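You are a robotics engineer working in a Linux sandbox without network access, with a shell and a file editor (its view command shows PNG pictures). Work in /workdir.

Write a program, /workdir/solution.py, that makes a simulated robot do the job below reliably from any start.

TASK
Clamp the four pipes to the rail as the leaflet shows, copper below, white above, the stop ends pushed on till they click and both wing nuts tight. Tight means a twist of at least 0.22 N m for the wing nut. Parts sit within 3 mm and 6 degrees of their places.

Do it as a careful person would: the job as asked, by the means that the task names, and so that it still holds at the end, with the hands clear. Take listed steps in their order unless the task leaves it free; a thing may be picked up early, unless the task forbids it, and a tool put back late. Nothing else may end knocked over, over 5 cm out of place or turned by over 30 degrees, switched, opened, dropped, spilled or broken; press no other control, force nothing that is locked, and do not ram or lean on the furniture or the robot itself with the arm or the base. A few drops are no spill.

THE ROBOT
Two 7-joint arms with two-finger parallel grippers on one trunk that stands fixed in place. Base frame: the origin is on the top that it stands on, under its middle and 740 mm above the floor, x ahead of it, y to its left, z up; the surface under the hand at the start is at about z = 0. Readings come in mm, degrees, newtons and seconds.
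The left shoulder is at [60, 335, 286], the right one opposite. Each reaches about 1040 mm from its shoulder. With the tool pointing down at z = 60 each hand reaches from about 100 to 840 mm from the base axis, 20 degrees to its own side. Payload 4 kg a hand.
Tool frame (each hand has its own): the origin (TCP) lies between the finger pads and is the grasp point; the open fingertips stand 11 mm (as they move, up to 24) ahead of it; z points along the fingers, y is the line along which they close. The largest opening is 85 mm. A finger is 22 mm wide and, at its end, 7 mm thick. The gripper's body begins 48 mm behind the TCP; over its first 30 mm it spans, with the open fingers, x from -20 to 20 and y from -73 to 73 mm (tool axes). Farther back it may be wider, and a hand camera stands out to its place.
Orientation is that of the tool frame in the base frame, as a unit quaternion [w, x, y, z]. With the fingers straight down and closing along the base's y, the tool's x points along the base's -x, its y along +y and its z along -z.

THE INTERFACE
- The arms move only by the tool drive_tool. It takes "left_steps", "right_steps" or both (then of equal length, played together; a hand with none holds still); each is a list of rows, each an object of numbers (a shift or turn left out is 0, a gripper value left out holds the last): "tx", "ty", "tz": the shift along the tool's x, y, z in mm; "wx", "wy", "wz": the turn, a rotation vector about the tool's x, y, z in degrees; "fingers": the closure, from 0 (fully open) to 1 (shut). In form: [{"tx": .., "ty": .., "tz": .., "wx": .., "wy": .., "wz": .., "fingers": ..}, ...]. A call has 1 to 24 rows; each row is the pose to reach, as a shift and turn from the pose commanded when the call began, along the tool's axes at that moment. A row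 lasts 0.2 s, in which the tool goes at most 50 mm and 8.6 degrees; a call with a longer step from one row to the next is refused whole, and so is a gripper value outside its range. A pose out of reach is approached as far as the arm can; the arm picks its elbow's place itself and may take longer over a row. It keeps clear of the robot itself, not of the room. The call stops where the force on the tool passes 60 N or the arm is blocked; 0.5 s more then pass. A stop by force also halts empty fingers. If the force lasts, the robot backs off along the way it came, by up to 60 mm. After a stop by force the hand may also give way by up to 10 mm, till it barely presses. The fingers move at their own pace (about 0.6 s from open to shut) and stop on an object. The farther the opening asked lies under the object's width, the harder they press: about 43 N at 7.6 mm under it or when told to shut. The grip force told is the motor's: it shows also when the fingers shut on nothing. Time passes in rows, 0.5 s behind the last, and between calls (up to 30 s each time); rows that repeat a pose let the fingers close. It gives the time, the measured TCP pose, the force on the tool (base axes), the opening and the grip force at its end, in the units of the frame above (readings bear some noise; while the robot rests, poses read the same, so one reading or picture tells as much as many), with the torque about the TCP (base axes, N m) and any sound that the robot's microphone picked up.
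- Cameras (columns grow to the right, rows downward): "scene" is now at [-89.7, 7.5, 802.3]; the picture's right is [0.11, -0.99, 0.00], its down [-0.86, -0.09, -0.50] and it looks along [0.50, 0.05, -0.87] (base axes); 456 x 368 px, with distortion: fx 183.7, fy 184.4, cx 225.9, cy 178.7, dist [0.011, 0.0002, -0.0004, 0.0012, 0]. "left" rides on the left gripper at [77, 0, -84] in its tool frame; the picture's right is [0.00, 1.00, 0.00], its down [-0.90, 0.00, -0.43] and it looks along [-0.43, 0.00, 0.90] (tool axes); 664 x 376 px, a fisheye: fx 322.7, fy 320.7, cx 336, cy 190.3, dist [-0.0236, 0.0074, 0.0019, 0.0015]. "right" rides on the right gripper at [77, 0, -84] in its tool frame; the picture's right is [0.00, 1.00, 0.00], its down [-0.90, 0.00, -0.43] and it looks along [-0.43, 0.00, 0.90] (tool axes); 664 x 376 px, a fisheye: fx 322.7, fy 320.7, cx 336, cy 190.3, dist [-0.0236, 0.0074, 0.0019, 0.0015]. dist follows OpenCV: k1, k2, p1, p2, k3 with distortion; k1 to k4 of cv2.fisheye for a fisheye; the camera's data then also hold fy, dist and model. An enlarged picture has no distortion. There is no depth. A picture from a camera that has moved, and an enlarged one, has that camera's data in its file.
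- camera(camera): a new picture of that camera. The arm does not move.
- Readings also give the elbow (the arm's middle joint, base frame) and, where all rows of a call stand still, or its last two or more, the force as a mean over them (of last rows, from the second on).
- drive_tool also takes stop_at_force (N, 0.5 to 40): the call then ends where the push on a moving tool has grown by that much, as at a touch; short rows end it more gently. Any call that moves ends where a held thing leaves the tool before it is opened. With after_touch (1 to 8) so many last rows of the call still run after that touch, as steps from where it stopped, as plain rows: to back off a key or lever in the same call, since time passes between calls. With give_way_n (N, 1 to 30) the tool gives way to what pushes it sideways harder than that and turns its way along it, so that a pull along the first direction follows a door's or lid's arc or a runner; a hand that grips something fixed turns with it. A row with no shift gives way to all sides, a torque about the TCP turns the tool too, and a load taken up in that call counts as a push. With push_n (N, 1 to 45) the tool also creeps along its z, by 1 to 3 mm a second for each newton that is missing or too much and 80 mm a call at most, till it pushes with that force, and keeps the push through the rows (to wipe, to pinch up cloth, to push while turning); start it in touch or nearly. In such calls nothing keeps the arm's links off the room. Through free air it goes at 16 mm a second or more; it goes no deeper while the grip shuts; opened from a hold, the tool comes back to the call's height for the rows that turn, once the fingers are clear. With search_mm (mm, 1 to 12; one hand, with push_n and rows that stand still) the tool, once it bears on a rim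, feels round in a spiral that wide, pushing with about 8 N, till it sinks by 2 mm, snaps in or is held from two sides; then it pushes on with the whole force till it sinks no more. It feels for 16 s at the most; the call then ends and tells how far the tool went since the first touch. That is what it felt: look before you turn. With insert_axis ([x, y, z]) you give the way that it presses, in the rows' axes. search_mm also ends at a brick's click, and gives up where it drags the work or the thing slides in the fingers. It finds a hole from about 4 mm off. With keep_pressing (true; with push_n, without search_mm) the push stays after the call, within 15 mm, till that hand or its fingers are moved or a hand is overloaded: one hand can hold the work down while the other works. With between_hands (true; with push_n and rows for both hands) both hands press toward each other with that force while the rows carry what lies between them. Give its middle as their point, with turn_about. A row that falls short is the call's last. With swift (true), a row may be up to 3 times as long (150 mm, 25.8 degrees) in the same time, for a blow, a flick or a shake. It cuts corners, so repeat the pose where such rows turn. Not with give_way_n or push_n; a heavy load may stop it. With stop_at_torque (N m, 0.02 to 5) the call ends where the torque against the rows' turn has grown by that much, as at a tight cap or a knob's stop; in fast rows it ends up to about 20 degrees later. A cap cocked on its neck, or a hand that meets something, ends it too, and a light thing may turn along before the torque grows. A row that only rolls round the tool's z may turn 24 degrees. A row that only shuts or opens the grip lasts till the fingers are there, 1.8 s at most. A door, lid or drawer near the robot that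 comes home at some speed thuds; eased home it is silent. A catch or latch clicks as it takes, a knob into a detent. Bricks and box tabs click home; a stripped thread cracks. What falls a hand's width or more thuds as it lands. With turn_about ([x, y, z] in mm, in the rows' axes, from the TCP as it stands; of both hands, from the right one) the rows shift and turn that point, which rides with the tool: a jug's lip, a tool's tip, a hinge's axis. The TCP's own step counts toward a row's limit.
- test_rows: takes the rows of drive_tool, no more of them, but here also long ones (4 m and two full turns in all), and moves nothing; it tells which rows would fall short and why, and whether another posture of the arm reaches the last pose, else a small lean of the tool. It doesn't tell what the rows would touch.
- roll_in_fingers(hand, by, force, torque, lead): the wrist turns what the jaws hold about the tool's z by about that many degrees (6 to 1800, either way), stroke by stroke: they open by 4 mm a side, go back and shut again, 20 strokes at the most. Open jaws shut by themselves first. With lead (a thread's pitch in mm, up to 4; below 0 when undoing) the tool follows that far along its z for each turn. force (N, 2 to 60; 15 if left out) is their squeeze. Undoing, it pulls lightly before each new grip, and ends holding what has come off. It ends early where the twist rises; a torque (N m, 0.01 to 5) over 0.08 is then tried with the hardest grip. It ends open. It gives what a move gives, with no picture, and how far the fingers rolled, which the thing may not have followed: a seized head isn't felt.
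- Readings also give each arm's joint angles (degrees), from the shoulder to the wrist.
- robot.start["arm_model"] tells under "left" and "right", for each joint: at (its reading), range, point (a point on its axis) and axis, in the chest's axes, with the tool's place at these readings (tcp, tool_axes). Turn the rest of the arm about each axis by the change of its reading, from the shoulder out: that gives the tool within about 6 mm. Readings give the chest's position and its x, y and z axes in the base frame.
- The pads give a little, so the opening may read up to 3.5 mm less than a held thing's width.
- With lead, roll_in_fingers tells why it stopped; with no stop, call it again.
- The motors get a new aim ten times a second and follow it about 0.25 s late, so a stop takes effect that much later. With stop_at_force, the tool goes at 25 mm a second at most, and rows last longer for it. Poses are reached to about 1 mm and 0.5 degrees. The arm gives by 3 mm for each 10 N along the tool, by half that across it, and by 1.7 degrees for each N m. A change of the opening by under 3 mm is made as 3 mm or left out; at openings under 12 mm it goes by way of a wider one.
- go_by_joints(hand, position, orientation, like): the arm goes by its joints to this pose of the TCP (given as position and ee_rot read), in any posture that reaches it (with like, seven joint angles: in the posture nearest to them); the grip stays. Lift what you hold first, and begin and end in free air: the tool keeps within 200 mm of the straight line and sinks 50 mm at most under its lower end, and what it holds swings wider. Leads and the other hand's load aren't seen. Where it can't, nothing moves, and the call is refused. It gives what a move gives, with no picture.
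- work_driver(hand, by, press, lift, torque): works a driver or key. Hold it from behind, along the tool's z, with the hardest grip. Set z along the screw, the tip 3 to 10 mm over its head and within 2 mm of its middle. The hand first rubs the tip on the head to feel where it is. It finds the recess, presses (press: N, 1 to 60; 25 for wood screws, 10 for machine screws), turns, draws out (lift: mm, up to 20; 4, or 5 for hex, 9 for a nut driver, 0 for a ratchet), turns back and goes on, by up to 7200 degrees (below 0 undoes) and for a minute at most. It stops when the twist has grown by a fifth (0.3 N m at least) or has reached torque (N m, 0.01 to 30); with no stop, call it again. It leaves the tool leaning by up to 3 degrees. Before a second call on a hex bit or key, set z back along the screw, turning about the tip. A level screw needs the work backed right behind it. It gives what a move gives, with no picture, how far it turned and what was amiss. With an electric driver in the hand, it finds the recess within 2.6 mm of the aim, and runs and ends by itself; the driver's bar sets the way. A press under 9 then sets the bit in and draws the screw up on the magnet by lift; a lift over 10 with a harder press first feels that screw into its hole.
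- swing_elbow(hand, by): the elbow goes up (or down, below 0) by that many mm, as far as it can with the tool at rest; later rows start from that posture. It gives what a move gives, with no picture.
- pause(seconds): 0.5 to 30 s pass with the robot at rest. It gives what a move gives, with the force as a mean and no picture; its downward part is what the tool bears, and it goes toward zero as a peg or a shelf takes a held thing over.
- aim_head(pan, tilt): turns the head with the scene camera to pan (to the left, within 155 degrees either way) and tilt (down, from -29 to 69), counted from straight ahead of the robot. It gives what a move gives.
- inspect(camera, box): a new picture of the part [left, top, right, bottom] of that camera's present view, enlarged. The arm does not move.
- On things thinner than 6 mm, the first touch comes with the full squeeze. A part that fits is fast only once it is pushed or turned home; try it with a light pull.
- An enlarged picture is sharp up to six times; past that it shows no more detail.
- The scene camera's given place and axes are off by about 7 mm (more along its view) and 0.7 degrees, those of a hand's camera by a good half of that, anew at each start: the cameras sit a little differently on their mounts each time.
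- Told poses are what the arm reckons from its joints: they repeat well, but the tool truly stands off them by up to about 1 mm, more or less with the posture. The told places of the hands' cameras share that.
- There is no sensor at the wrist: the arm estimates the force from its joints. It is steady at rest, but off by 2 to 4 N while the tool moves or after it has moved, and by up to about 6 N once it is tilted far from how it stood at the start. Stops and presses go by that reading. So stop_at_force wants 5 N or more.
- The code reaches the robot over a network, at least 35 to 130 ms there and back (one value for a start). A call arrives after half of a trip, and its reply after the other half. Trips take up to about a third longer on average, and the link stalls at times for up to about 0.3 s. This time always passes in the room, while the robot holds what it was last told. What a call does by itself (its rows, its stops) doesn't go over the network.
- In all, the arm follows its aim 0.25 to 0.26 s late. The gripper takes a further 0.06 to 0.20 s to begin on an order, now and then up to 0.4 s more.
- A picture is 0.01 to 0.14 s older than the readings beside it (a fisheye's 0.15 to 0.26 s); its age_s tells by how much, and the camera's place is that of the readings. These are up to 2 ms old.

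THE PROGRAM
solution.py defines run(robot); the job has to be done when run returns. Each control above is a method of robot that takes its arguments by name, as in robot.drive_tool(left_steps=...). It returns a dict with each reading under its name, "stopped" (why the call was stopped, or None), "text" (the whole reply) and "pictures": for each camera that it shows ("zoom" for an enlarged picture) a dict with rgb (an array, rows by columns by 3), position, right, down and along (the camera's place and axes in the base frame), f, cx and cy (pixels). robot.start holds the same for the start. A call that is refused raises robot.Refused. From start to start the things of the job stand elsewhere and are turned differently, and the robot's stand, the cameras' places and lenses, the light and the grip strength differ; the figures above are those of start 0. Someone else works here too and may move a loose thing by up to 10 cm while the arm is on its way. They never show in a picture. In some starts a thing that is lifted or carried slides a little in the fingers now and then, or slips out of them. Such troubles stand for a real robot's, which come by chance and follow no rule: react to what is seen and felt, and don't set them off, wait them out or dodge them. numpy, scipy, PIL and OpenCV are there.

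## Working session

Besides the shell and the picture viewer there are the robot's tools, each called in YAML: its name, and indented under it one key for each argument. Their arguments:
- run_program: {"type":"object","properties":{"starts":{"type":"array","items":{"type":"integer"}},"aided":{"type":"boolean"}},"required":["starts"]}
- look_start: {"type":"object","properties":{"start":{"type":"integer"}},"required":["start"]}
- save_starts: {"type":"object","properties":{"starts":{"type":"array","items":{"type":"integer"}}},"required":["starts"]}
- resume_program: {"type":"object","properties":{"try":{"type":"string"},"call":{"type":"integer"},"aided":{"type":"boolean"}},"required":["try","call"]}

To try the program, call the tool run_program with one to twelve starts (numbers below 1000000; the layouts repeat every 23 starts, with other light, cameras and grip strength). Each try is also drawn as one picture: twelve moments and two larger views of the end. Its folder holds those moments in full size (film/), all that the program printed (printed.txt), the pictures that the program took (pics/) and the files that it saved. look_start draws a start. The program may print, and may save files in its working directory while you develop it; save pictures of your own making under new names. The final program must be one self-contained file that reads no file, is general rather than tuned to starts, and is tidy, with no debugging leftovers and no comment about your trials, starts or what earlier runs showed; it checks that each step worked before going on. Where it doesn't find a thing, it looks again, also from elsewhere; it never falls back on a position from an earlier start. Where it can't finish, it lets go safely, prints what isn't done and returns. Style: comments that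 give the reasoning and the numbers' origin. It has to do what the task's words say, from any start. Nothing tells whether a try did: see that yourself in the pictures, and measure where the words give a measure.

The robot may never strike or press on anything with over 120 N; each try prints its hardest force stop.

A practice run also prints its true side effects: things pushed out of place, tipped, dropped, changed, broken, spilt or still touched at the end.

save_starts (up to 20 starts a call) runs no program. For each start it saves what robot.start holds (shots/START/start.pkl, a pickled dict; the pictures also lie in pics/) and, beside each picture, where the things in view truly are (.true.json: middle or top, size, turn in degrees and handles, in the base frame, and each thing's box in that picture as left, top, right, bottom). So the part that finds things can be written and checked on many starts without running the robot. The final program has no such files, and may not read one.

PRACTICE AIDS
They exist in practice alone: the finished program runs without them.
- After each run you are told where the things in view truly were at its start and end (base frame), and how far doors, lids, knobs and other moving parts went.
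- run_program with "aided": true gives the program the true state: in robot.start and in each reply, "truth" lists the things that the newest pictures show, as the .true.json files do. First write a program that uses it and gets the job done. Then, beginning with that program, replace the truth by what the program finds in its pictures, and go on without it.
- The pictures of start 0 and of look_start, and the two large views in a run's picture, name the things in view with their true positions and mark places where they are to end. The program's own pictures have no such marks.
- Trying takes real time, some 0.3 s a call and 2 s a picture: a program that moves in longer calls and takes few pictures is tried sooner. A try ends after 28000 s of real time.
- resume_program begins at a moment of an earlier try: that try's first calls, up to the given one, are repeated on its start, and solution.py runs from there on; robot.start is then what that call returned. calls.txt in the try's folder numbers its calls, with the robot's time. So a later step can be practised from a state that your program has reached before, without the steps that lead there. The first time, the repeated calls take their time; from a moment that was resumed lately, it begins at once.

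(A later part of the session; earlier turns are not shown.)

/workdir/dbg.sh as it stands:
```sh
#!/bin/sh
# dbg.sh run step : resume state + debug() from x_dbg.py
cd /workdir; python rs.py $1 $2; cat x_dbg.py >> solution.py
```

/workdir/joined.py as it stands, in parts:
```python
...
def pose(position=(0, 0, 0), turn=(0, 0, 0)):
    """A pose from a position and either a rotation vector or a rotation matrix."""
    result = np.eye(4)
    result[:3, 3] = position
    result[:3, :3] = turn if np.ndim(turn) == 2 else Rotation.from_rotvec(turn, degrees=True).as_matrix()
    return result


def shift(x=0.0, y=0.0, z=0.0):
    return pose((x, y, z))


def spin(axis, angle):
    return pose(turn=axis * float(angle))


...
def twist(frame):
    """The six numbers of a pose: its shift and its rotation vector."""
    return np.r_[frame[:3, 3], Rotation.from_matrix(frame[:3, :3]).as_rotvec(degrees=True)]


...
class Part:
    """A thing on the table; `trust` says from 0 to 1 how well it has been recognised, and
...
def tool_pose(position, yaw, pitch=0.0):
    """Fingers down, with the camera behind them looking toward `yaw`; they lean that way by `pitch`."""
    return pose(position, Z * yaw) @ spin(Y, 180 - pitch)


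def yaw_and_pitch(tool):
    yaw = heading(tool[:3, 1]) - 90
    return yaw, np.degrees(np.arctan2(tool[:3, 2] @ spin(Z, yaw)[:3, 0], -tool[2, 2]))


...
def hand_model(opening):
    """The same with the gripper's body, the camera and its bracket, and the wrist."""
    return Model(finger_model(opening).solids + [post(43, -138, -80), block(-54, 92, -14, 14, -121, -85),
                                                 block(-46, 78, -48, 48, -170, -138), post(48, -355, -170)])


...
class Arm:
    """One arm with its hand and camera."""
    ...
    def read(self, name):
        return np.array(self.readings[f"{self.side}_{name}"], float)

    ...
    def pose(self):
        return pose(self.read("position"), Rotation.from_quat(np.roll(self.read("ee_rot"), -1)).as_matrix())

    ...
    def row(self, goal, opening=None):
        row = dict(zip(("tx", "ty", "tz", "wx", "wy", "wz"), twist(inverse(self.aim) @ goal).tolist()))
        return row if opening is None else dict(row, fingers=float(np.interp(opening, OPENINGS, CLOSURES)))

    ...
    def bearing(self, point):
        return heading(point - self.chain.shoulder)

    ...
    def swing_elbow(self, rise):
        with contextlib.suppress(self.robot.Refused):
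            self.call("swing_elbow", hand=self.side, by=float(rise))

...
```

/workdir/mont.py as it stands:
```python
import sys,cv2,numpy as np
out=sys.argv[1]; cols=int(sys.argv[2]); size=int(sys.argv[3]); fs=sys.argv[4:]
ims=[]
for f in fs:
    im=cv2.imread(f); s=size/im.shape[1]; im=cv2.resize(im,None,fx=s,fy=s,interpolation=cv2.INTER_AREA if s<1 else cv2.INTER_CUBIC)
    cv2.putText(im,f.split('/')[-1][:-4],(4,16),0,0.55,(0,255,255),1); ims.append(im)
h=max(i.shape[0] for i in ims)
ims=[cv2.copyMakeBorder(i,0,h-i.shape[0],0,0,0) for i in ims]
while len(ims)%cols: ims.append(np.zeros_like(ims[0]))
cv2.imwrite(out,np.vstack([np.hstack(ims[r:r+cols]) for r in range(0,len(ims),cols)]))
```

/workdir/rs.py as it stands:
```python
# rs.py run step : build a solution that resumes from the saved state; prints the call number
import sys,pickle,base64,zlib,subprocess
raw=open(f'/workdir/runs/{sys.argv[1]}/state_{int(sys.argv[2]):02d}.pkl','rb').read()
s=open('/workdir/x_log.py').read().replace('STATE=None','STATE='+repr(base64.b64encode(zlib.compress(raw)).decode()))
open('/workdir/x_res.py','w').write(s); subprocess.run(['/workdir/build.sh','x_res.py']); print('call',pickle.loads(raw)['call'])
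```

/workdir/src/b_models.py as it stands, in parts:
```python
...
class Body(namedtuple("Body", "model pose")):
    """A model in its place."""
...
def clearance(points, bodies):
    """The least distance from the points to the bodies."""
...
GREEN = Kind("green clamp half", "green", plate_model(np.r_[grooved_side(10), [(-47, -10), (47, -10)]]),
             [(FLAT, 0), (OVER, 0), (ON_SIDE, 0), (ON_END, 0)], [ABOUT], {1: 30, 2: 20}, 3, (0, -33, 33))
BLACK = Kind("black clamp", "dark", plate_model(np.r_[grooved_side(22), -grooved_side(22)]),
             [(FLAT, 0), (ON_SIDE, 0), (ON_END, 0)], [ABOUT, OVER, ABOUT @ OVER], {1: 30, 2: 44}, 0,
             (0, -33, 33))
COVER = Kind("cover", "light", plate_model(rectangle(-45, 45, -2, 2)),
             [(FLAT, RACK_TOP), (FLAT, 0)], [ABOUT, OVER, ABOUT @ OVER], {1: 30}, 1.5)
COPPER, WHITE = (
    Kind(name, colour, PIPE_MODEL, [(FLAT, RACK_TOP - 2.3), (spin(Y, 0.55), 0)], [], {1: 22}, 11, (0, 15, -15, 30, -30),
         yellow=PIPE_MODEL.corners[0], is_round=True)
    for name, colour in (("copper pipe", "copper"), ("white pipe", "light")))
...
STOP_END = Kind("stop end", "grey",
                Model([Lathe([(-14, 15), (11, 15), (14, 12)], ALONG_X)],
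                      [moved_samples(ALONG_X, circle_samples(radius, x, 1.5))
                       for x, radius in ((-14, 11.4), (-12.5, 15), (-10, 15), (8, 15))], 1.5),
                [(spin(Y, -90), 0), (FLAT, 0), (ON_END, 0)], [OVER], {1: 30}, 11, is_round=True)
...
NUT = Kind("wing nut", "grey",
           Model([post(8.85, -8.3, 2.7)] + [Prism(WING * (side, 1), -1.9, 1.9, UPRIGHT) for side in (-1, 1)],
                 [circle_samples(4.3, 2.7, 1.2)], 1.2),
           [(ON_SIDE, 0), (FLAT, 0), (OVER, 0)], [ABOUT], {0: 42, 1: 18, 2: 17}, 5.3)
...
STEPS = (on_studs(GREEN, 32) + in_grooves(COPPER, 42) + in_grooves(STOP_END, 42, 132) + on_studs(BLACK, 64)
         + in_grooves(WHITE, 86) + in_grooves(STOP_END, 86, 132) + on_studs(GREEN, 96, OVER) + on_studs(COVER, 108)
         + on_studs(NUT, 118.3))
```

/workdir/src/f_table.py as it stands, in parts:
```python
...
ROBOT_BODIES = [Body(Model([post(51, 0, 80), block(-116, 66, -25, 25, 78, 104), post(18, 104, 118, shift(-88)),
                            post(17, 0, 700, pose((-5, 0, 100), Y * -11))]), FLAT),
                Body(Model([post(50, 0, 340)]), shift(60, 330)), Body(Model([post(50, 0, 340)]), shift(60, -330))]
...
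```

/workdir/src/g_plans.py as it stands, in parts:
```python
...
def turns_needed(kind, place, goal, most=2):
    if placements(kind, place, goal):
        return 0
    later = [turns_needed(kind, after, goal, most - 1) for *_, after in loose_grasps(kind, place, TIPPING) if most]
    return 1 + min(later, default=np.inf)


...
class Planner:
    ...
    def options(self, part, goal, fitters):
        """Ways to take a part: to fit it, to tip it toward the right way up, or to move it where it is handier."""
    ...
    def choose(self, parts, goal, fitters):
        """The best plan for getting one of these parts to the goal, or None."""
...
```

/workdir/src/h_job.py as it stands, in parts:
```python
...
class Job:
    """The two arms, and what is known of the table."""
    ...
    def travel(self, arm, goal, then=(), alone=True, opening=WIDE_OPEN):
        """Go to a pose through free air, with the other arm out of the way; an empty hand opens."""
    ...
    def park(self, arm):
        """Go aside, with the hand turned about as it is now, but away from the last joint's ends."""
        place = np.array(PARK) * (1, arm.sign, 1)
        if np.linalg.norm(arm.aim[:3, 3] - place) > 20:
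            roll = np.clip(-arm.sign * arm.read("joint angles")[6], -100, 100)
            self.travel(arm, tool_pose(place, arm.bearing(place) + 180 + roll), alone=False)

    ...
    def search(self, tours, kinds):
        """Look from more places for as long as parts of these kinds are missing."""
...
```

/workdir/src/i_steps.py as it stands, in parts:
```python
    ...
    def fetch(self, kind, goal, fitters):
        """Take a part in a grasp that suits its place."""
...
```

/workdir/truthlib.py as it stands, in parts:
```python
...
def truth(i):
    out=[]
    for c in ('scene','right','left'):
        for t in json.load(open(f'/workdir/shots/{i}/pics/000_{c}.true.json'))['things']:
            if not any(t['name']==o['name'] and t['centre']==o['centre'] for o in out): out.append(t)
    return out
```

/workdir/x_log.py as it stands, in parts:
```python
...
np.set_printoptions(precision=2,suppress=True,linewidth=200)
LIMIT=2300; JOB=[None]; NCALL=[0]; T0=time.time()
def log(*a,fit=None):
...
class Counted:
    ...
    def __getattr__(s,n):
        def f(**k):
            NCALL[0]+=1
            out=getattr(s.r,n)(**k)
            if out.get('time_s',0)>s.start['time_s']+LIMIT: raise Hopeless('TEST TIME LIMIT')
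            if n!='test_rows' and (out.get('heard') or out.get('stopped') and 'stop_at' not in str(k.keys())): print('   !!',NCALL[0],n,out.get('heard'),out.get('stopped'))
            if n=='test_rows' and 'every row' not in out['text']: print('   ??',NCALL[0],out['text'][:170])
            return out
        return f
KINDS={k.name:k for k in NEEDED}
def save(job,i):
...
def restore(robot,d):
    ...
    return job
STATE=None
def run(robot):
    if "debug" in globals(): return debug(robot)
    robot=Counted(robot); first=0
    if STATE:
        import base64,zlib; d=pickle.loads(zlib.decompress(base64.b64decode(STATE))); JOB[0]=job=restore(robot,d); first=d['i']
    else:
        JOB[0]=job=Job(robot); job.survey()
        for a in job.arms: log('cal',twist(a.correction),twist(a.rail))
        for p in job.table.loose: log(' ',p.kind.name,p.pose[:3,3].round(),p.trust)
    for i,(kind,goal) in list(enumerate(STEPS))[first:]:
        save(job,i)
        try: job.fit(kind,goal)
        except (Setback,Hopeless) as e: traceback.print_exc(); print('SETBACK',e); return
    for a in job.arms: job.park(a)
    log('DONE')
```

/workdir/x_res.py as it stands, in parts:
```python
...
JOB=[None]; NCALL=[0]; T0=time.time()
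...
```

View /tmp/m.png

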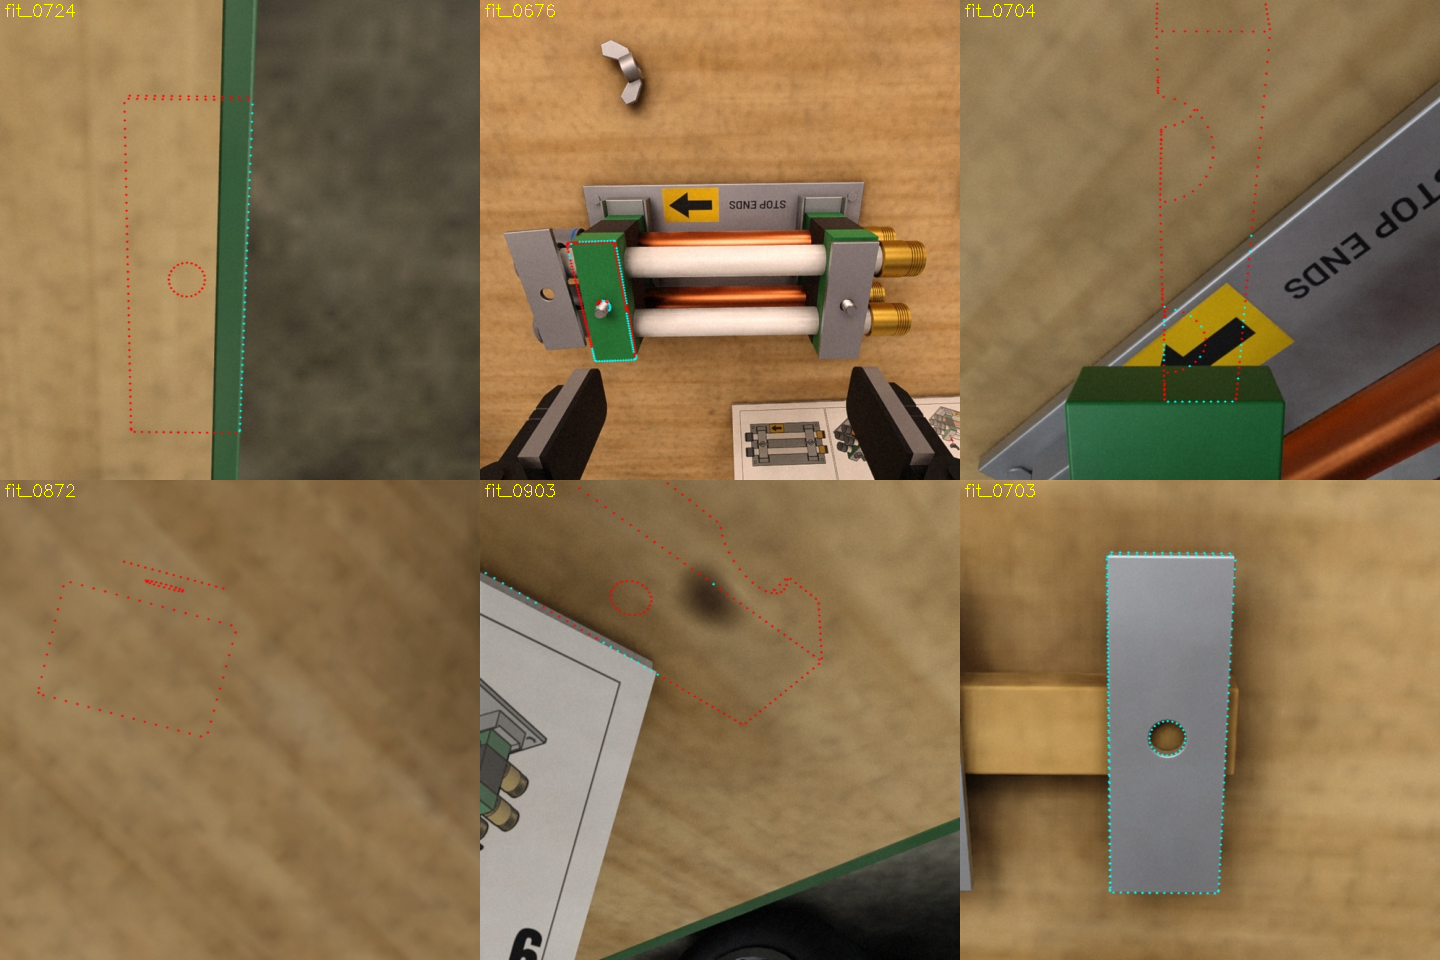

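```bash
cd /workdir && python - <<'EOF'
import re,glob,numpy as np
for f in sorted(glob.glob('runs/03[345]*/printed.txt')):
    out=[]
    for l in open(f):
        m=re.search(r'in hand (.*?) ([\d.]+) \[([^\]]*)\]',l)
        if m and float(m[2])>.7:
            v=np.array(m[3].split(),float)
            across=v[0]*0.79+v[2]*0.62
            if abs(across)>1.2 or abs(v[4])>3: out.append(f"{m[1][:5]}({v[0]:.1f},{v[2]:.1f},{v[4]:.0f}°)")
    print(f[5:16],' '.join(out[:12]))
EOF
grep -v '??' runs/035_start14/printed.txt | head -26 | cut -c1-100; ls runs/035_start14/pics | head -20 | grep png | tr '\n' ' '
```

```text
033_start1/ green(0.5,2.4,-0°)
033_start2/ 
033_start3/ 
034_start4/ green(-0.1,5.1,3°) stop (-0.1,1.1,3°) stop (-0.5,1.5,3°)
034_start5/ white(-0.0,-2.4,3°) green(0.5,2.1,0°)
034_start6/ white(-0.0,-2.0,2°)
034_start7/ 
034_start8/ white(0.0,8.4,-2°) white(0.0,8.4,-2°) white(0.0,8.8,-2°) white(0.0,11.3,-2°) white(0.0,11.8,-2°) white(0.0,9.2,-1°) white(0.0,9.1,-1°)
034_start9/ coppe(-0.0,2.7,-0°) green(-1.5,3.9,1°)
035_start10 green(-2.3,1.1,3°) black(0.9,4.1,0°) stop (-0.1,2.4,-0°)
035_start11 
035_start12 
035_start13 green(-3.2,2.0,0°) black(0.2,2.2,0°)
035_start14 coppe(-0.0,3.8,-0°) green(0.5,3.3,0°) green(-0.2,2.8,-0°)
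035_start15 wing (-2.1,1.7,4°)
035_start16 stop (0.5,1.8,3°)
[53 79s] cal [ 0.98  1.42 -5.65  0.44  0.31 -0.21] [417.37 -78.12  -0.31   0.     0.   135.21]
[53 79s] cal [-3.47 -1.53 -8.79 -0.52 -0.13 -0.01] [417.46 -77.8    0.02   0.     0.   134.95]
[53 79s]   copper pipe [ 649. -277.   25.] 0.79
[53 79s]   copper pipe [ 615. -226.   25.] 0.78
[53 79s]   white pipe [ 688. -341.   12.] 0.56
[53 79s]   green clamp half [537. -16.  10.] 0.78
[53 79s]   green clamp half [318. 119.  10.] 0.86
[53 79s]   black clamp [435. 239.  22.] 0.94
[53 79s]   cover [ 772. -354.   16.] 0.6
[53 79s]   stop end [ 566. -144.   14.] 0.83
[53 79s]   stop end [ 757. -116.   14.] 0.81
[53 79s]   stop end [582.  58.  14.] 0.66
[53 79s]   stop end [459. 119.  14.] 0.76
[53 79s]   wing nut [628. -66.   9.] 0.74
[53 79s]   green clamp half [ 47. 105.  10.] 0.82
[53 79s]   cover [209. 245.  16.] 0.95
[53 79s]   cover [158. 291.  16.] 0.9
[53 79s]   black clamp [ 273. -126.   22.] 0.72
[53 79s]   green clamp half [173.  -8.  10.] 0.89
[53 79s]   wing nut [638.  -3.   9.] 0.71
[53 79s]   white pipe [ 678. -328.   25.] 0.78
[53 79s]   cover [ 631. -441.   16.] 0.4
[53 79s]   cover [ 692. -399.   16.] 0.35
[53 79s]   wing nut [562. 128.   9.] 0.29
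[53 79s]   wing nut [611.  72.   9.] 0.38
SAVED 0 call 53 cpu 28 wall 161
000_left.png 000_right.png 000_scene.png 009_left.png 012_left.png 016_left.png 022_right.png 025_right.png 029_right.png 034_zoom.png 
```

```bash
cd /workdir && cat > st.py <<'EOF'
# offline job from a saved state: job=offline('035_start14',15)
exec(open('/workdir/dev.py').read())
_x=open('/workdir/x_log.py').read()
exec(_x[_x.index('KINDS='):_x.index('STATE=None')]); NCALL=[0]
class Fake:
    class Refused(Exception): pass
def offline(run,i):
    r=Fake(); r.start=pickle.load(open(f"/workdir/shots/{int(run.split('start')[1])%23}/start.pkl",'rb'))
    return restore(r,pickle.load(open(f'/workdir/runs/{run}/state_{i:02d}.pkl','rb')))
EOF
python - <<'EOF'
exec(open('/workdir/st.py').read())
job=offline('035_start14',15); T=job.table
print([(p.kind.name,p.pose[:3,3].round(),round(p.trust,2)) for p in T.loose]); print(twist(T.leaflet[0].pose),T.leaflet[0].model.solids[0].high)
part=[p for p in T.loose if p.kind is COVER and p.pose[1,3]>200][0]
for p in job.planner.options(part,STEPS[15][1],job.arms):
    if p.placement is None:
        pts=Body(hand_model(40),p.grasp).points
        print(p.arm.side,np.round(yaw_and_pitch(p.grasp)),round(p.cost,1),[round(min(clearance(pts+h*Z,[b]) for h in (0,20,50,110))) for b in ROBOT_BODIES+T.leaflet+T.stands[-3:]])
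EOF
python mont.py /tmp/m.png 2 660 runs/035_start14/pics/012_left.png runs/035_start14/film/$(ls runs/035_start14/film | tail -1)
```

```text
[('wing nut', array([628., -66.,   9.]), np.float32(0.74)), ('cover', array([158., 291.,  16.]), np.float32(0.9)), ('wing nut', array([638.,  -3.,   9.]), np.float32(0.71)), ('cover', array([582., 110.,  16.]), np.float32(0.24)), ('wing nut', array([405., 282.,   9.]), np.float32(0.24)), ('wing nut', array([534., 153.,  13.]), np.float32(0.26))]
[ 432.75 -359.5     0.    -53.75  -23.53 -123.62] [420. 235.   0.]
left [-132.    0.] inf [30, -19, 30, 30, 8, 5, 30]
left [-132.  -15.] inf [30, -24, 30, 30, 8, 5, 30]
left [-132.   15.] inf [30, -5, 30, 30, 8, 5, 30]
left [-132.  -30.] inf [30, -24, 30, 30, 8, 5, 30]
left [-132.   30.] inf [30, 13, 30, 30, 8, 5, 30]
left [48.  0.] inf [30, -19, 30, 30, 8, 5, 30]
left [ 48. -15.] inf [30, -5, 30, 30, 8, 5, 30]
left [48. 15.] inf [30, -24, 30, 30, 8, 5, 30]
left [ 48. -30.] inf [30, 13, 30, 30, 8, 5, 30]
left [48. 30.] inf [30, -24, 30, 30, 8, 5, 30]
right [-132.    0.] 13.2 [30, -19, 30, 30, 8, 5, 30]
right [-132.  -15.] 14.2 [30, -24, 30, 30, 8, 5, 30]
right [-132.   15.] 14.6 [30, -5, 30, 30, 8, 5, 30]
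right [-132.  -30.] 16.2 [30, -24, 30, 30, 8, 5, 30]
right [-132.   30.] inf [30, 13, 30, 30, 8, 5, 30]
right [48.  0.] 13.7 [30, -19, 30, 30, 8, 5, 30]
right [ 48. -15.] 15.4 [30, -5, 30, 30, 8, 5, 30]
right [48. 15.] 14.2 [30, -24, 30, 30, 8, 5, 30]
right [ 48. -30.] inf [30, 13, 30, 30, 8, 5, 30]
right [48. 30.] 16.2 [30, -24, 30, 30, 8, 5, 30]
```

View /tmp/m.png

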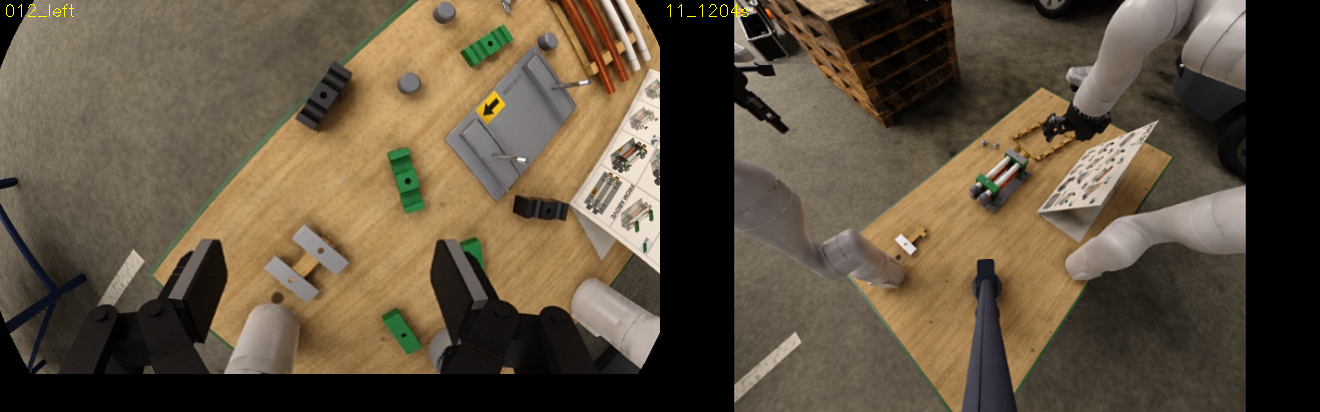

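```bash
cd /workdir && cat truthlib.py | head -30; python - <<'EOF'
exec(open('/workdir/st.py').read())
import truthlib
for i in range(23):
    t=truthlib.truth(i)
    if i==0: print(type(t), list(t)[:2] if not isinstance(t,dict) else list(t.items())[:2])
EOF
```

```text
import json, numpy as np
def truth(i):
    out=[]
    for c in ('scene','right','left'):
        for t in json.load(open(f'/workdir/shots/{i}/pics/000_{c}.true.json'))['things']:
            if not any(t['name']==o['name'] and t['centre']==o['centre'] for o in out): out.append(t)
    return out
<class 'list'> [{'name': 'green clamp half', 'centre': [205.0, 333.0, 10.0], 'size': [30.0, 94.0, 20.0], 'yaw': 32.0, 'tilt': 0, 'foot_top_z': [0.0, 20.0], 'box': [148, 195, 171, 211]}, {'name': 'black middle clamp', 'centre': [217.0, -49.0, 22.0], 'size': [30.0, 94.0, 44.0], 'yaw': 135.0, 'tilt': 0, 'foot_top_z': [0.0, 44.0], 'box': [234, 197, 254, 219]}]
```

```bash
cd /workdir && cat > scan.py <<'EOF'
# offline: best plan cost for each true part in each layout, with the other parts left out
exec(open('/workdir/st.py').read())
import truthlib
NAME={'green clamp half':GREEN,'black middle clamp':BLACK,'clamp cover plate':COVER,'copper pipe length':COPPER,'white pipe length':WHITE,'wing nut':NUT,'pipe stop end':STOP_END}
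def parts(i):
    out=[];rail=None
    for t in truthlib.truth(i):
        k=NAME.get(t['name'])
        if k: out.append(Part(k,pose([*t['centre'][:2],0],Z*(t['yaw']+90))@k.rests[0]))
    return out
if __name__=='__main__':
  for i in range(23):
    r=Fake(); r.start=pickle.load(open(f"/workdir/shots/{i}/start.pkl",'rb')); job=Job(r); T=job.table
    T.rail=pose((418,-110,0),Z*135)
    for a in job.arms: a.rail=T.rail; a.aim=tool_pose((400,0,300),0)
    T.assembly=lambda *a,**k:[]
    line=[]
    for p in parts(i):
        goal=[g for k,g in STEPS if k is p.kind][0]
        pl=job.planner.choose([p],goal,job.arms); base=6*turns_needed(p.kind,p.pose,goal)
        near=min(np.hypot(*(p.pose[:2,3]-(60,330))),np.hypot(*p.pose[:2,3]))<175
        if pl is None or pl.cost-base>5 or near: line.append(f"{p.kind.name[:5]}({p.pose[0,3]:.0f},{p.pose[1,3]:.0f}):"+(f"{pl.arm.side[0]}{pl.cost-base:.0f}" if pl else 'NONE'))
    print(i,' '.join(line))
EOF
python scan.py
```

```text
0 green(205,333):r1 green(130,1):r3 green(107,99):r1 wing (456,177):l7
1 black(-34,225):l4 green(133,227):r2
2 green(162,-9):r2 green(128,52):r2 green(100,170):r1 wing (197,236):l1
3 black(144,-6):r2 green(128,100):r1 cover(70,184):r1 green(130,241):r1 black(-141,0):l5 green(-64,106):r4 cover(18,228):r3 wing (48,-115):l13
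4 green(102,87):r1 black(129,-19):l2 green(86,173):r1
5 green(162,35):r2 green(62,120):r1 cover(218,283):r1
6 green(30,174):r2 green(131,-40):r3 green(135,80):r1
7 green(121,-2):r3 black(-26,102):r3 green(93,83):r1 wing (180,-124):l10
8 green(187,349):r1 green(116,204):r1 green(161,9):r2
9 green(127,42):r2
10 black(-8,188):r2 green(137,-26):l2 green(94,92):r1 cover(172,196):r1
11 green(135,-5):r2 black(29,186):r2
12 green(98,72):r1 cover(218,314):r1
13 green(132,87):r1 green(49,183):r1 cover(200,291):r1
14 green(172,-7):r2 cover(210,245):r1 green(49,106):r1 cover(160,291):NONE wing (624,-68):l13 wing (644,-11):l13
15 green(132,113):r1 green(74,180):r1 cover(178,269):r1
16 green(133,100):r1 green(155,-37):l2 black(181,410):r4 green(72,154):r1 cover(223,276):r1
17 green(151,-13):r2
18 green(143,18):r2 black(-53,144):l8 green(85,68):r1 cover(120,230):r7 wing (520,-57):l13 wing (246,222):r13
19 green(112,198):r1 wing (467,-80):r6
20 green(128,2):r2 black(12,215):r2 cover(194,271):r1
21 green(134,70):r1 green(223,315):r1 green(71,171):r1
22 green(75,123):r1
```

```bash
cd /workdir && python - <<'EOF'
s=open('x_log.py').read()
s=s.replace("""            if n=='test_rows' and 'every row' not in out['text']: print('   ??',NCALL[0],out['text'][:170])
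""","""            if n=='test_rows' and 'every row' not in out['text']: print('   ??',NCALL[0],out['text'][:170])
            if n=='drive_tool' and VERBOSE and ('short' in out['text'] or 'reach' in out['text']): print('   ~~',NCALL[0],out['text'][:300].replace('\\n',' '),out['left_joint angles'],out['right_joint angles'],out['right_elbow'],out['left_elbow'])
""").replace("LIMIT=2300;","LIMIT=2600; VERBOSE=True;").replace("""    for a in job.arms: job.park(a)
""","""    for a in job.arms:
        with contextlib.suppress(Setback): job.park(a)
""")
open('x_log.py','w').write(s)
EOF
cat > x_dbg.py <<'EOF'

def debug(robot):
    import base64,zlib
    robot=Counted(robot); d=pickle.loads(zlib.decompress(base64.b64decode(STATE))); JOB[0]=job=restore(robot,d)
    L,R=job.arms
    def show(t): print(t,'R',R.read('joint angles'),R.read('elbow'),R.pose[:3,3],'L',L.read('joint angles'),L.read('elbow'),L.pose[:3,3])
    om=Arm.move
    def mv(self,*a,**k):
        try: return om(self,*a,**k)
        finally: show('moved')
    Arm.move=mv
    show('start')
    try: job.fetch(*STEPS[13],job.arms)
    except Setback as e: print(e, R.readings['text'][:400])
    pickle.dump(R.robot.camera(camera='scene')['pictures']['scene'],open('sc.pkl','wb'))
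    for v in ((0,0,30),(30,0,0),(0,-30,0),(30,-30,30),(0,0,-20)):
        print(v,robot.test_rows(right_steps=[R.row(shift(*v)@R.aim)])['text'][:260])
    for by in (60,-60):
        R.swing_elbow(by); show(f'swing {by}')
        print(robot.test_rows(right_steps=[R.row(shift(0,0,30)@R.aim)])['text'][:260])
EOF
./dbg.sh 035_start13 13
```

```text
2055 solution.py
call 603
```

resume_program:
  try: "035_start13"
  call: 603

```text
start 13: the program ran to its end; ended at 984 s after 20 calls; force stops 0; side effects: ps high1 is still touched; picture: runs/036_start13/film.png
truly, at the start (base frame, mm): green clamp half middle [470.0, 121.0, 10.0], turned -161.0 degrees; black middle clamp middle [327.0, 295.0, 22.0], turned -155.0 degrees; green clamp half middle [132.0, 87.0, 10.0], turned 139.0 degrees; clamp cover plate middle [221.0, 226.0, 16.0], turned 107.0 degrees; green clamp half middle [355.0, 178.0, 10.0], turned 165.0 degrees; black middle clamp middle [193.0, 32.0, 22.0], turned 4.0 degrees; green clamp half middle [49.0, 183.0, 10.0], turned 154.0 degrees; clamp cover plate middle [200.0, 291.0, 16.0], turned 107.0 degrees; copper pipe length middle [589.0, -214.0, 25.0], turned 133.0 degrees; copper pipe length middle [630.0, -258.0, 25.0], turned 133.0 degrees; white pipe length middle [670.0, -302.0, 25.0], turned 133.0 degrees; white pipe length middle [711.0, -346.0, 25.0], turned 133.0 degrees; wing nut middle [598.0, -59.0, 9.0], turned -76.0 degrees; wing nut middle [570.0, 63.0, 9.0], turned -62.0 degrees; pipe stop end middle [512.0, 25.0, 14.0], turned 39.0 degrees; pipe stop end middle [359.0, -224.0, 14.0], turned -28.0 degrees
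truly, at the end (base frame, mm): green clamp half middle [477.0, -138.0, 32.0], turned -45.0 degrees; black middle clamp middle [477.0, -138.0, 64.0], turned 135.0 degrees; green clamp half middle [477.0, -138.0, 96.0], turned 135.0 degrees; clamp cover plate middle [221.0, 226.0, 16.0], turned 107.0 degrees; green clamp half middle [358.0, -18.0, 32.0], turned -45.0 degrees; black middle clamp middle [358.0, -18.0, 64.0], turned -45.0 degrees; green clamp half middle [49.0, 183.0, 97.0], turned 154.0 degrees; clamp cover plate middle [200.0, 291.0, 16.0], turned 107.0 degrees; copper pipe length middle [435.0, -60.0, 42.0], turned 45.0 degrees; copper pipe length middle [400.0, -95.0, 42.0], turned 45.0 degrees; white pipe length middle [436.0, -61.0, 86.0], turned 45.0 degrees; white pipe length middle [400.0, -96.0, 86.0], turned 45.0 degrees; wing nut middle [598.0, -59.0, 9.0], turned -76.0 degrees; wing nut middle [570.0, 63.0, 9.0], turned -62.0 degrees; pipe stop end middle [341.0, 34.0, 42.0], turned -135.0 degrees; pipe stop end middle [342.0, 33.0, 86.0], turned -133.0 degrees
 -5.0, 89.1, -43.0] [83.0, 39.5, -13.7, 87.6, 10.8, 54.3, -36.6] [97.9, -66.0, 610.9] [152.9, 366.2, 695.0]
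moved R [ 83.   39.5 -13.7  87.6  10.8  54.3 -36.6] [ 97.9 -66.  610.9] [ 48.5 183.2 118.7] L [-18.   13.4  21.7  78.5  -5.   89.1 -43. ] [152.9 366.2 695. ] [400.6 559.6 379.4]
the right arm didn't arrive: out of reach time_s: 980.8
left_position: [400.6, 559.6, 379.4]
left_ee_rot: [0.0, 0.754, 0.657, -0.001]
left_wrist_force: [-2.3, -3.4, 0.5]
left_moment: [0.44, -0.32, 0.09]
left_width: 84.8
left_grip_force: 0.0
left_joint angles: [-18.0, 13.4, 21.7, 78.5, -5.0, 89.1, -43.0]
left_elbow: [152.9, 366.2, 695.0]
right_position: [48.5, 183.2, 118.7]
right_ee_rot: [0.002, 0.851, 0.525, 0.0]
right_wrist_force: [-0.4,
   ?? 615 right hand would fall short: row 1 (row 1: the arm would meet the other arm; short by 29.0 mm and 0.0 degrees; no clear posture reaches the last pose from here; it does w
(0, 0, 30) right hand would fall short: row 1 (row 1: the arm would meet the other arm; short by 29.0 mm and 0.0 degrees; no clear posture reaches the last pose from here; it does with the tool turned by [7.0, 13.0, 0.0] degrees about the base axes)
(30, 0, 0) every row is in reach
(0, -30, 0) every row is in reach
(30, -30, 30) every row is in reach
(0, 0, -20) every row is in reach
swing 60 R [ 83.   39.5 -13.7  87.7  10.9  54.3 -36.6] [ 97.9 -66.  610.9] [ 48.7 183.3 118.3] L [-18.   13.4  21.7  78.5  -5.   89.1 -43. ] [152.9 366.2 695. ] [400.6 559.7 379.4]
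   ?? 621 right hand would fall short: row 1 (row 1: the arm would meet the other arm; short by 29.0 mm and 0.0 degrees; no clear posture reaches the last pose from here; it does w
right hand would fall short: row 1 (row 1: the arm would meet the other arm; short by 29.0 mm and 0.0 degrees; no clear posture reaches the last pose from here; it does with the tool turned by [7.0, 13.0, 0.0] degrees about the base axes)
swing -60 R [ 68.6  45.3 -39.7  87.   31.9  59.6 -53.1] [174.1 -57.  585. ] [ 48.7 183.4 118. ] L [-18.   13.4  21.7  78.5  -5.   89.1 -43. ] [152.9 366.2 695. ] [400.6 559.7 379.5]
   ?? 623 right hand would fall short: row 1 (row 1: the arm would meet the other arm; short by 30.0 mm and 0.0 degrees; no clear posture reaches the last pose from here; it does w
right hand would fall short: row 1 (row 1: the arm would meet the other arm; short by 30.0 mm and 0.0 degrees; no clear posture reaches the last pose from here; it does with the tool turned by [7.0, 13.0, 0.0] degrees about the base axes)
```

```bash
cd /workdir && cat > x_dbg.py <<'EOF'

def debug(robot):
    import base64,zlib,re
    raw=robot; robot=Counted(robot); d=pickle.loads(zlib.decompress(base64.b64decode(STATE))); JOB[0]=job=restore(robot,d)
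    L,R=job.arms; C=np.array([60,335,0.]); out=[]
    for park in ((400,560,380),(300,750,380)):
      job.travel(L,tool_pose(park,L.bearing(np.array(park))+180),alone=False); print('park',park,L.read('joint angles'),L.read('elbow'))
      for az in (-90,-50,-10):
        u=spin(Z,az)[:3,0]
        for rel in (0,90,180,270):
            try: job.travel(R,tool_pose(C+u*250+Z*150,az+180+rel),alone=False,opening=45)
            except Setback as e: print(az,rel,'x'); continue
            line=[]
            for z in (30,85,140,200):
                a,b=[tool_pose(C+u*r+Z*z,az+180+rel) for r in (250,60)]
                t=raw.test_rows(right_steps=[R.row(a),R.row(b)])['text']
                m=re.search(r'row (\d): (.*?); short by ([\d.]+)',t)
                if not m: line.append('ok'); continue
                r=60+float(m[3]); tool=tool_pose(C+u*r+Z*z,az+180+rel)
                line.append(f"{r:.0f}/{clearance(Body(hand_model(45),tool).points,ROBOT_BODIES[1:2]):.0f}{'' if 'other arm' in m[2] else '('+m[2][:24]+')'}{'!' if m[1]=='1' else ''}")
            print(az,rel,*line)
EOF
sed -i "s/print('   ??',NCALL\[0\],out\['text'\]\[:170\])/print('   ??',NCALL[0],out['text'][:170]) if 'debug' not in globals() else 0/" x_log.py; ./dbg.sh 035_start13 13
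```

```text
2055 solution.py
call 603
```

resume_program:
  try: "035_start13"
  call: 603

```text
start 13: the program ran to its end; ended at 1130 s after 168 calls; force stops 0; side effects: none; picture: runs/037_start13/film.png
truly, at the start (base frame, mm): green clamp half middle [470.0, 121.0, 10.0], turned -161.0 degrees; black middle clamp middle [327.0, 295.0, 22.0], turned -155.0 degrees; green clamp half middle [132.0, 87.0, 10.0], turned 139.0 degrees; clamp cover plate middle [221.0, 226.0, 16.0], turned 107.0 degrees; green clamp half middle [355.0, 178.0, 10.0], turned 165.0 degrees; black middle clamp middle [193.0, 32.0, 22.0], turned 4.0 degrees; green clamp half middle [49.0, 183.0, 10.0], turned 154.0 degrees; clamp cover plate middle [200.0, 291.0, 16.0], turned 107.0 degrees; copper pipe length middle [589.0, -214.0, 25.0], turned 133.0 degrees; copper pipe length middle [630.0, -258.0, 25.0], turned 133.0 degrees; white pipe length middle [670.0, -302.0, 25.0], turned 133.0 degrees; white pipe length middle [711.0, -346.0, 25.0], turned 133.0 degrees; wing nut middle [598.0, -59.0, 9.0], turned -76.0 degrees; wing nut middle [570.0, 63.0, 9.0], turned -62.0 degrees; pipe stop end middle [512.0, 25.0, 14.0], turned 39.0 degrees; pipe stop end middle [359.0, -224.0, 14.0], turned -28.0 degrees
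truly, at the end (base frame, mm): green clamp half middle [477.0, -138.0, 32.0], turned -45.0 degrees; black middle clamp middle [477.0, -138.0, 64.0], turned 135.0 degrees; green clamp half middle [477.0, -138.0, 96.0], turned 135.0 degrees; clamp cover plate middle [221.0, 226.0, 16.0], turned 107.0 degrees; green clamp half middle [358.0, -18.0, 32.0], turned -45.0 degrees; black middle clamp middle [358.0, -18.0, 64.0], turned -45.0 degrees; green clamp half middle [49.0, 183.0, 10.0], turned 154.0 degrees; clamp cover plate middle [200.0, 291.0, 16.0], turned 107.0 degrees; copper pipe length middle [435.0, -60.0, 42.0], turned 45.0 degrees; copper pipe length middle [400.0, -95.0, 42.0], turned 45.0 degrees; white pipe length middle [436.0, -61.0, 86.0], turned 45.0 degrees; white pipe length middle [400.0, -96.0, 86.0], turned 45.0 degrees; wing nut middle [598.0, -59.0, 9.0], turned -76.0 degrees; wing nut middle [570.0, 63.0, 9.0], turned -62.0 degrees; pipe stop end middle [341.0, 34.0, 42.0], turned -135.0 degrees; pipe stop end middle [342.0, 33.0, 86.0], turned -133.0 degrees
park (400, 560, 380) [-23.   13.2  14.8  78.3  -3.2  89.1   3.6] [147.1 373.  694.8]
-90 0 112/3 115/6(the arm would meet the r) 121/12 125/16
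-90 90 124/-4(the arm would meet the r) 124/-4(the arm would meet the r) 130/2(the arm would meet the r) 137/9
-90 180 154/7(the arm would meet the r) 155/8 162/15 168/21
-90 270 124/-4(the arm would meet the r) 124/-4(the arm would meet the r) 130/2(the arm would meet the r) 137/9
-50 0 118/10(the arm would meet the r) 113/5(the arm would meet the r) 121/13 125/17
-50 90 127/0(the arm would meet the r) 127/0(the arm would meet the r) 128/1(the arm would meet the r) 137/10
-50 180 156/10(the arm would meet the r) 156/10(the arm would meet the r) 162/16 168/22
-50 270 127/0(the arm would meet the r) 127/0(the arm would meet the r) 130/3(the arm would meet the r) 137/10
-10 0 113/8 113/8(the arm would meet the r) 131/26 137/30
-10 90 127/3(the arm would meet the r) 127/3(the arm would meet the r) 131/7 136/12
-10 180 156/13(the arm would meet the r) 156/13(the arm would meet the r) 155/12 159/16
-10 270 127/3(the arm would meet the r) 127/3(the arm would meet the r) 131/7 137/13
park (300, 750, 380) [-45.5  24.5  26.   63.5 -10.5  94.1   8.5] [180. 461. 667.]
-90 0 111/2 114/5(the arm would meet the r) 120/11 122/13
-90 90 124/-4(the arm would meet the r) 124/-4(the arm would meet the r) 128/0(the arm would meet the r) 134/6
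-90 180 154/7(the arm would meet the r) 157/10 161/14 165/18
-90 270 124/-4(the arm would meet the r) 124/-4(the arm would meet the r) 128/0(the arm would meet the r) 134/6
-50 0 118/10(the arm would meet the r) 113/5(the arm would meet the r) 121/13 127/19
-50 90 127/0(the arm would meet the r) 127/0(the arm would meet the r) 130/3(the arm would meet the r) 137/10
-50 180 156/10(the arm would meet the r) 156/10(the arm would meet the r) 162/16 168/22
-50 270 127/0(the arm would meet the r) 127/0(the arm would meet the r) 130/3(the arm would meet the r) 137/10
-10 0 113/8 113/8(the arm would meet the r) 116/11 121/16
-10 90 127/3(the arm would meet the r) 127/3(the arm would meet the r) 125/1(the arm would meet the r) 133/9
-10 180 156/13(the arm would meet the r) 156/13(the arm would meet the r) 158/15 164/21
-10 270 127/3(the arm would meet the r) 127/3(the arm would meet the r) 125/1(the arm would meet the r) 133/9
```

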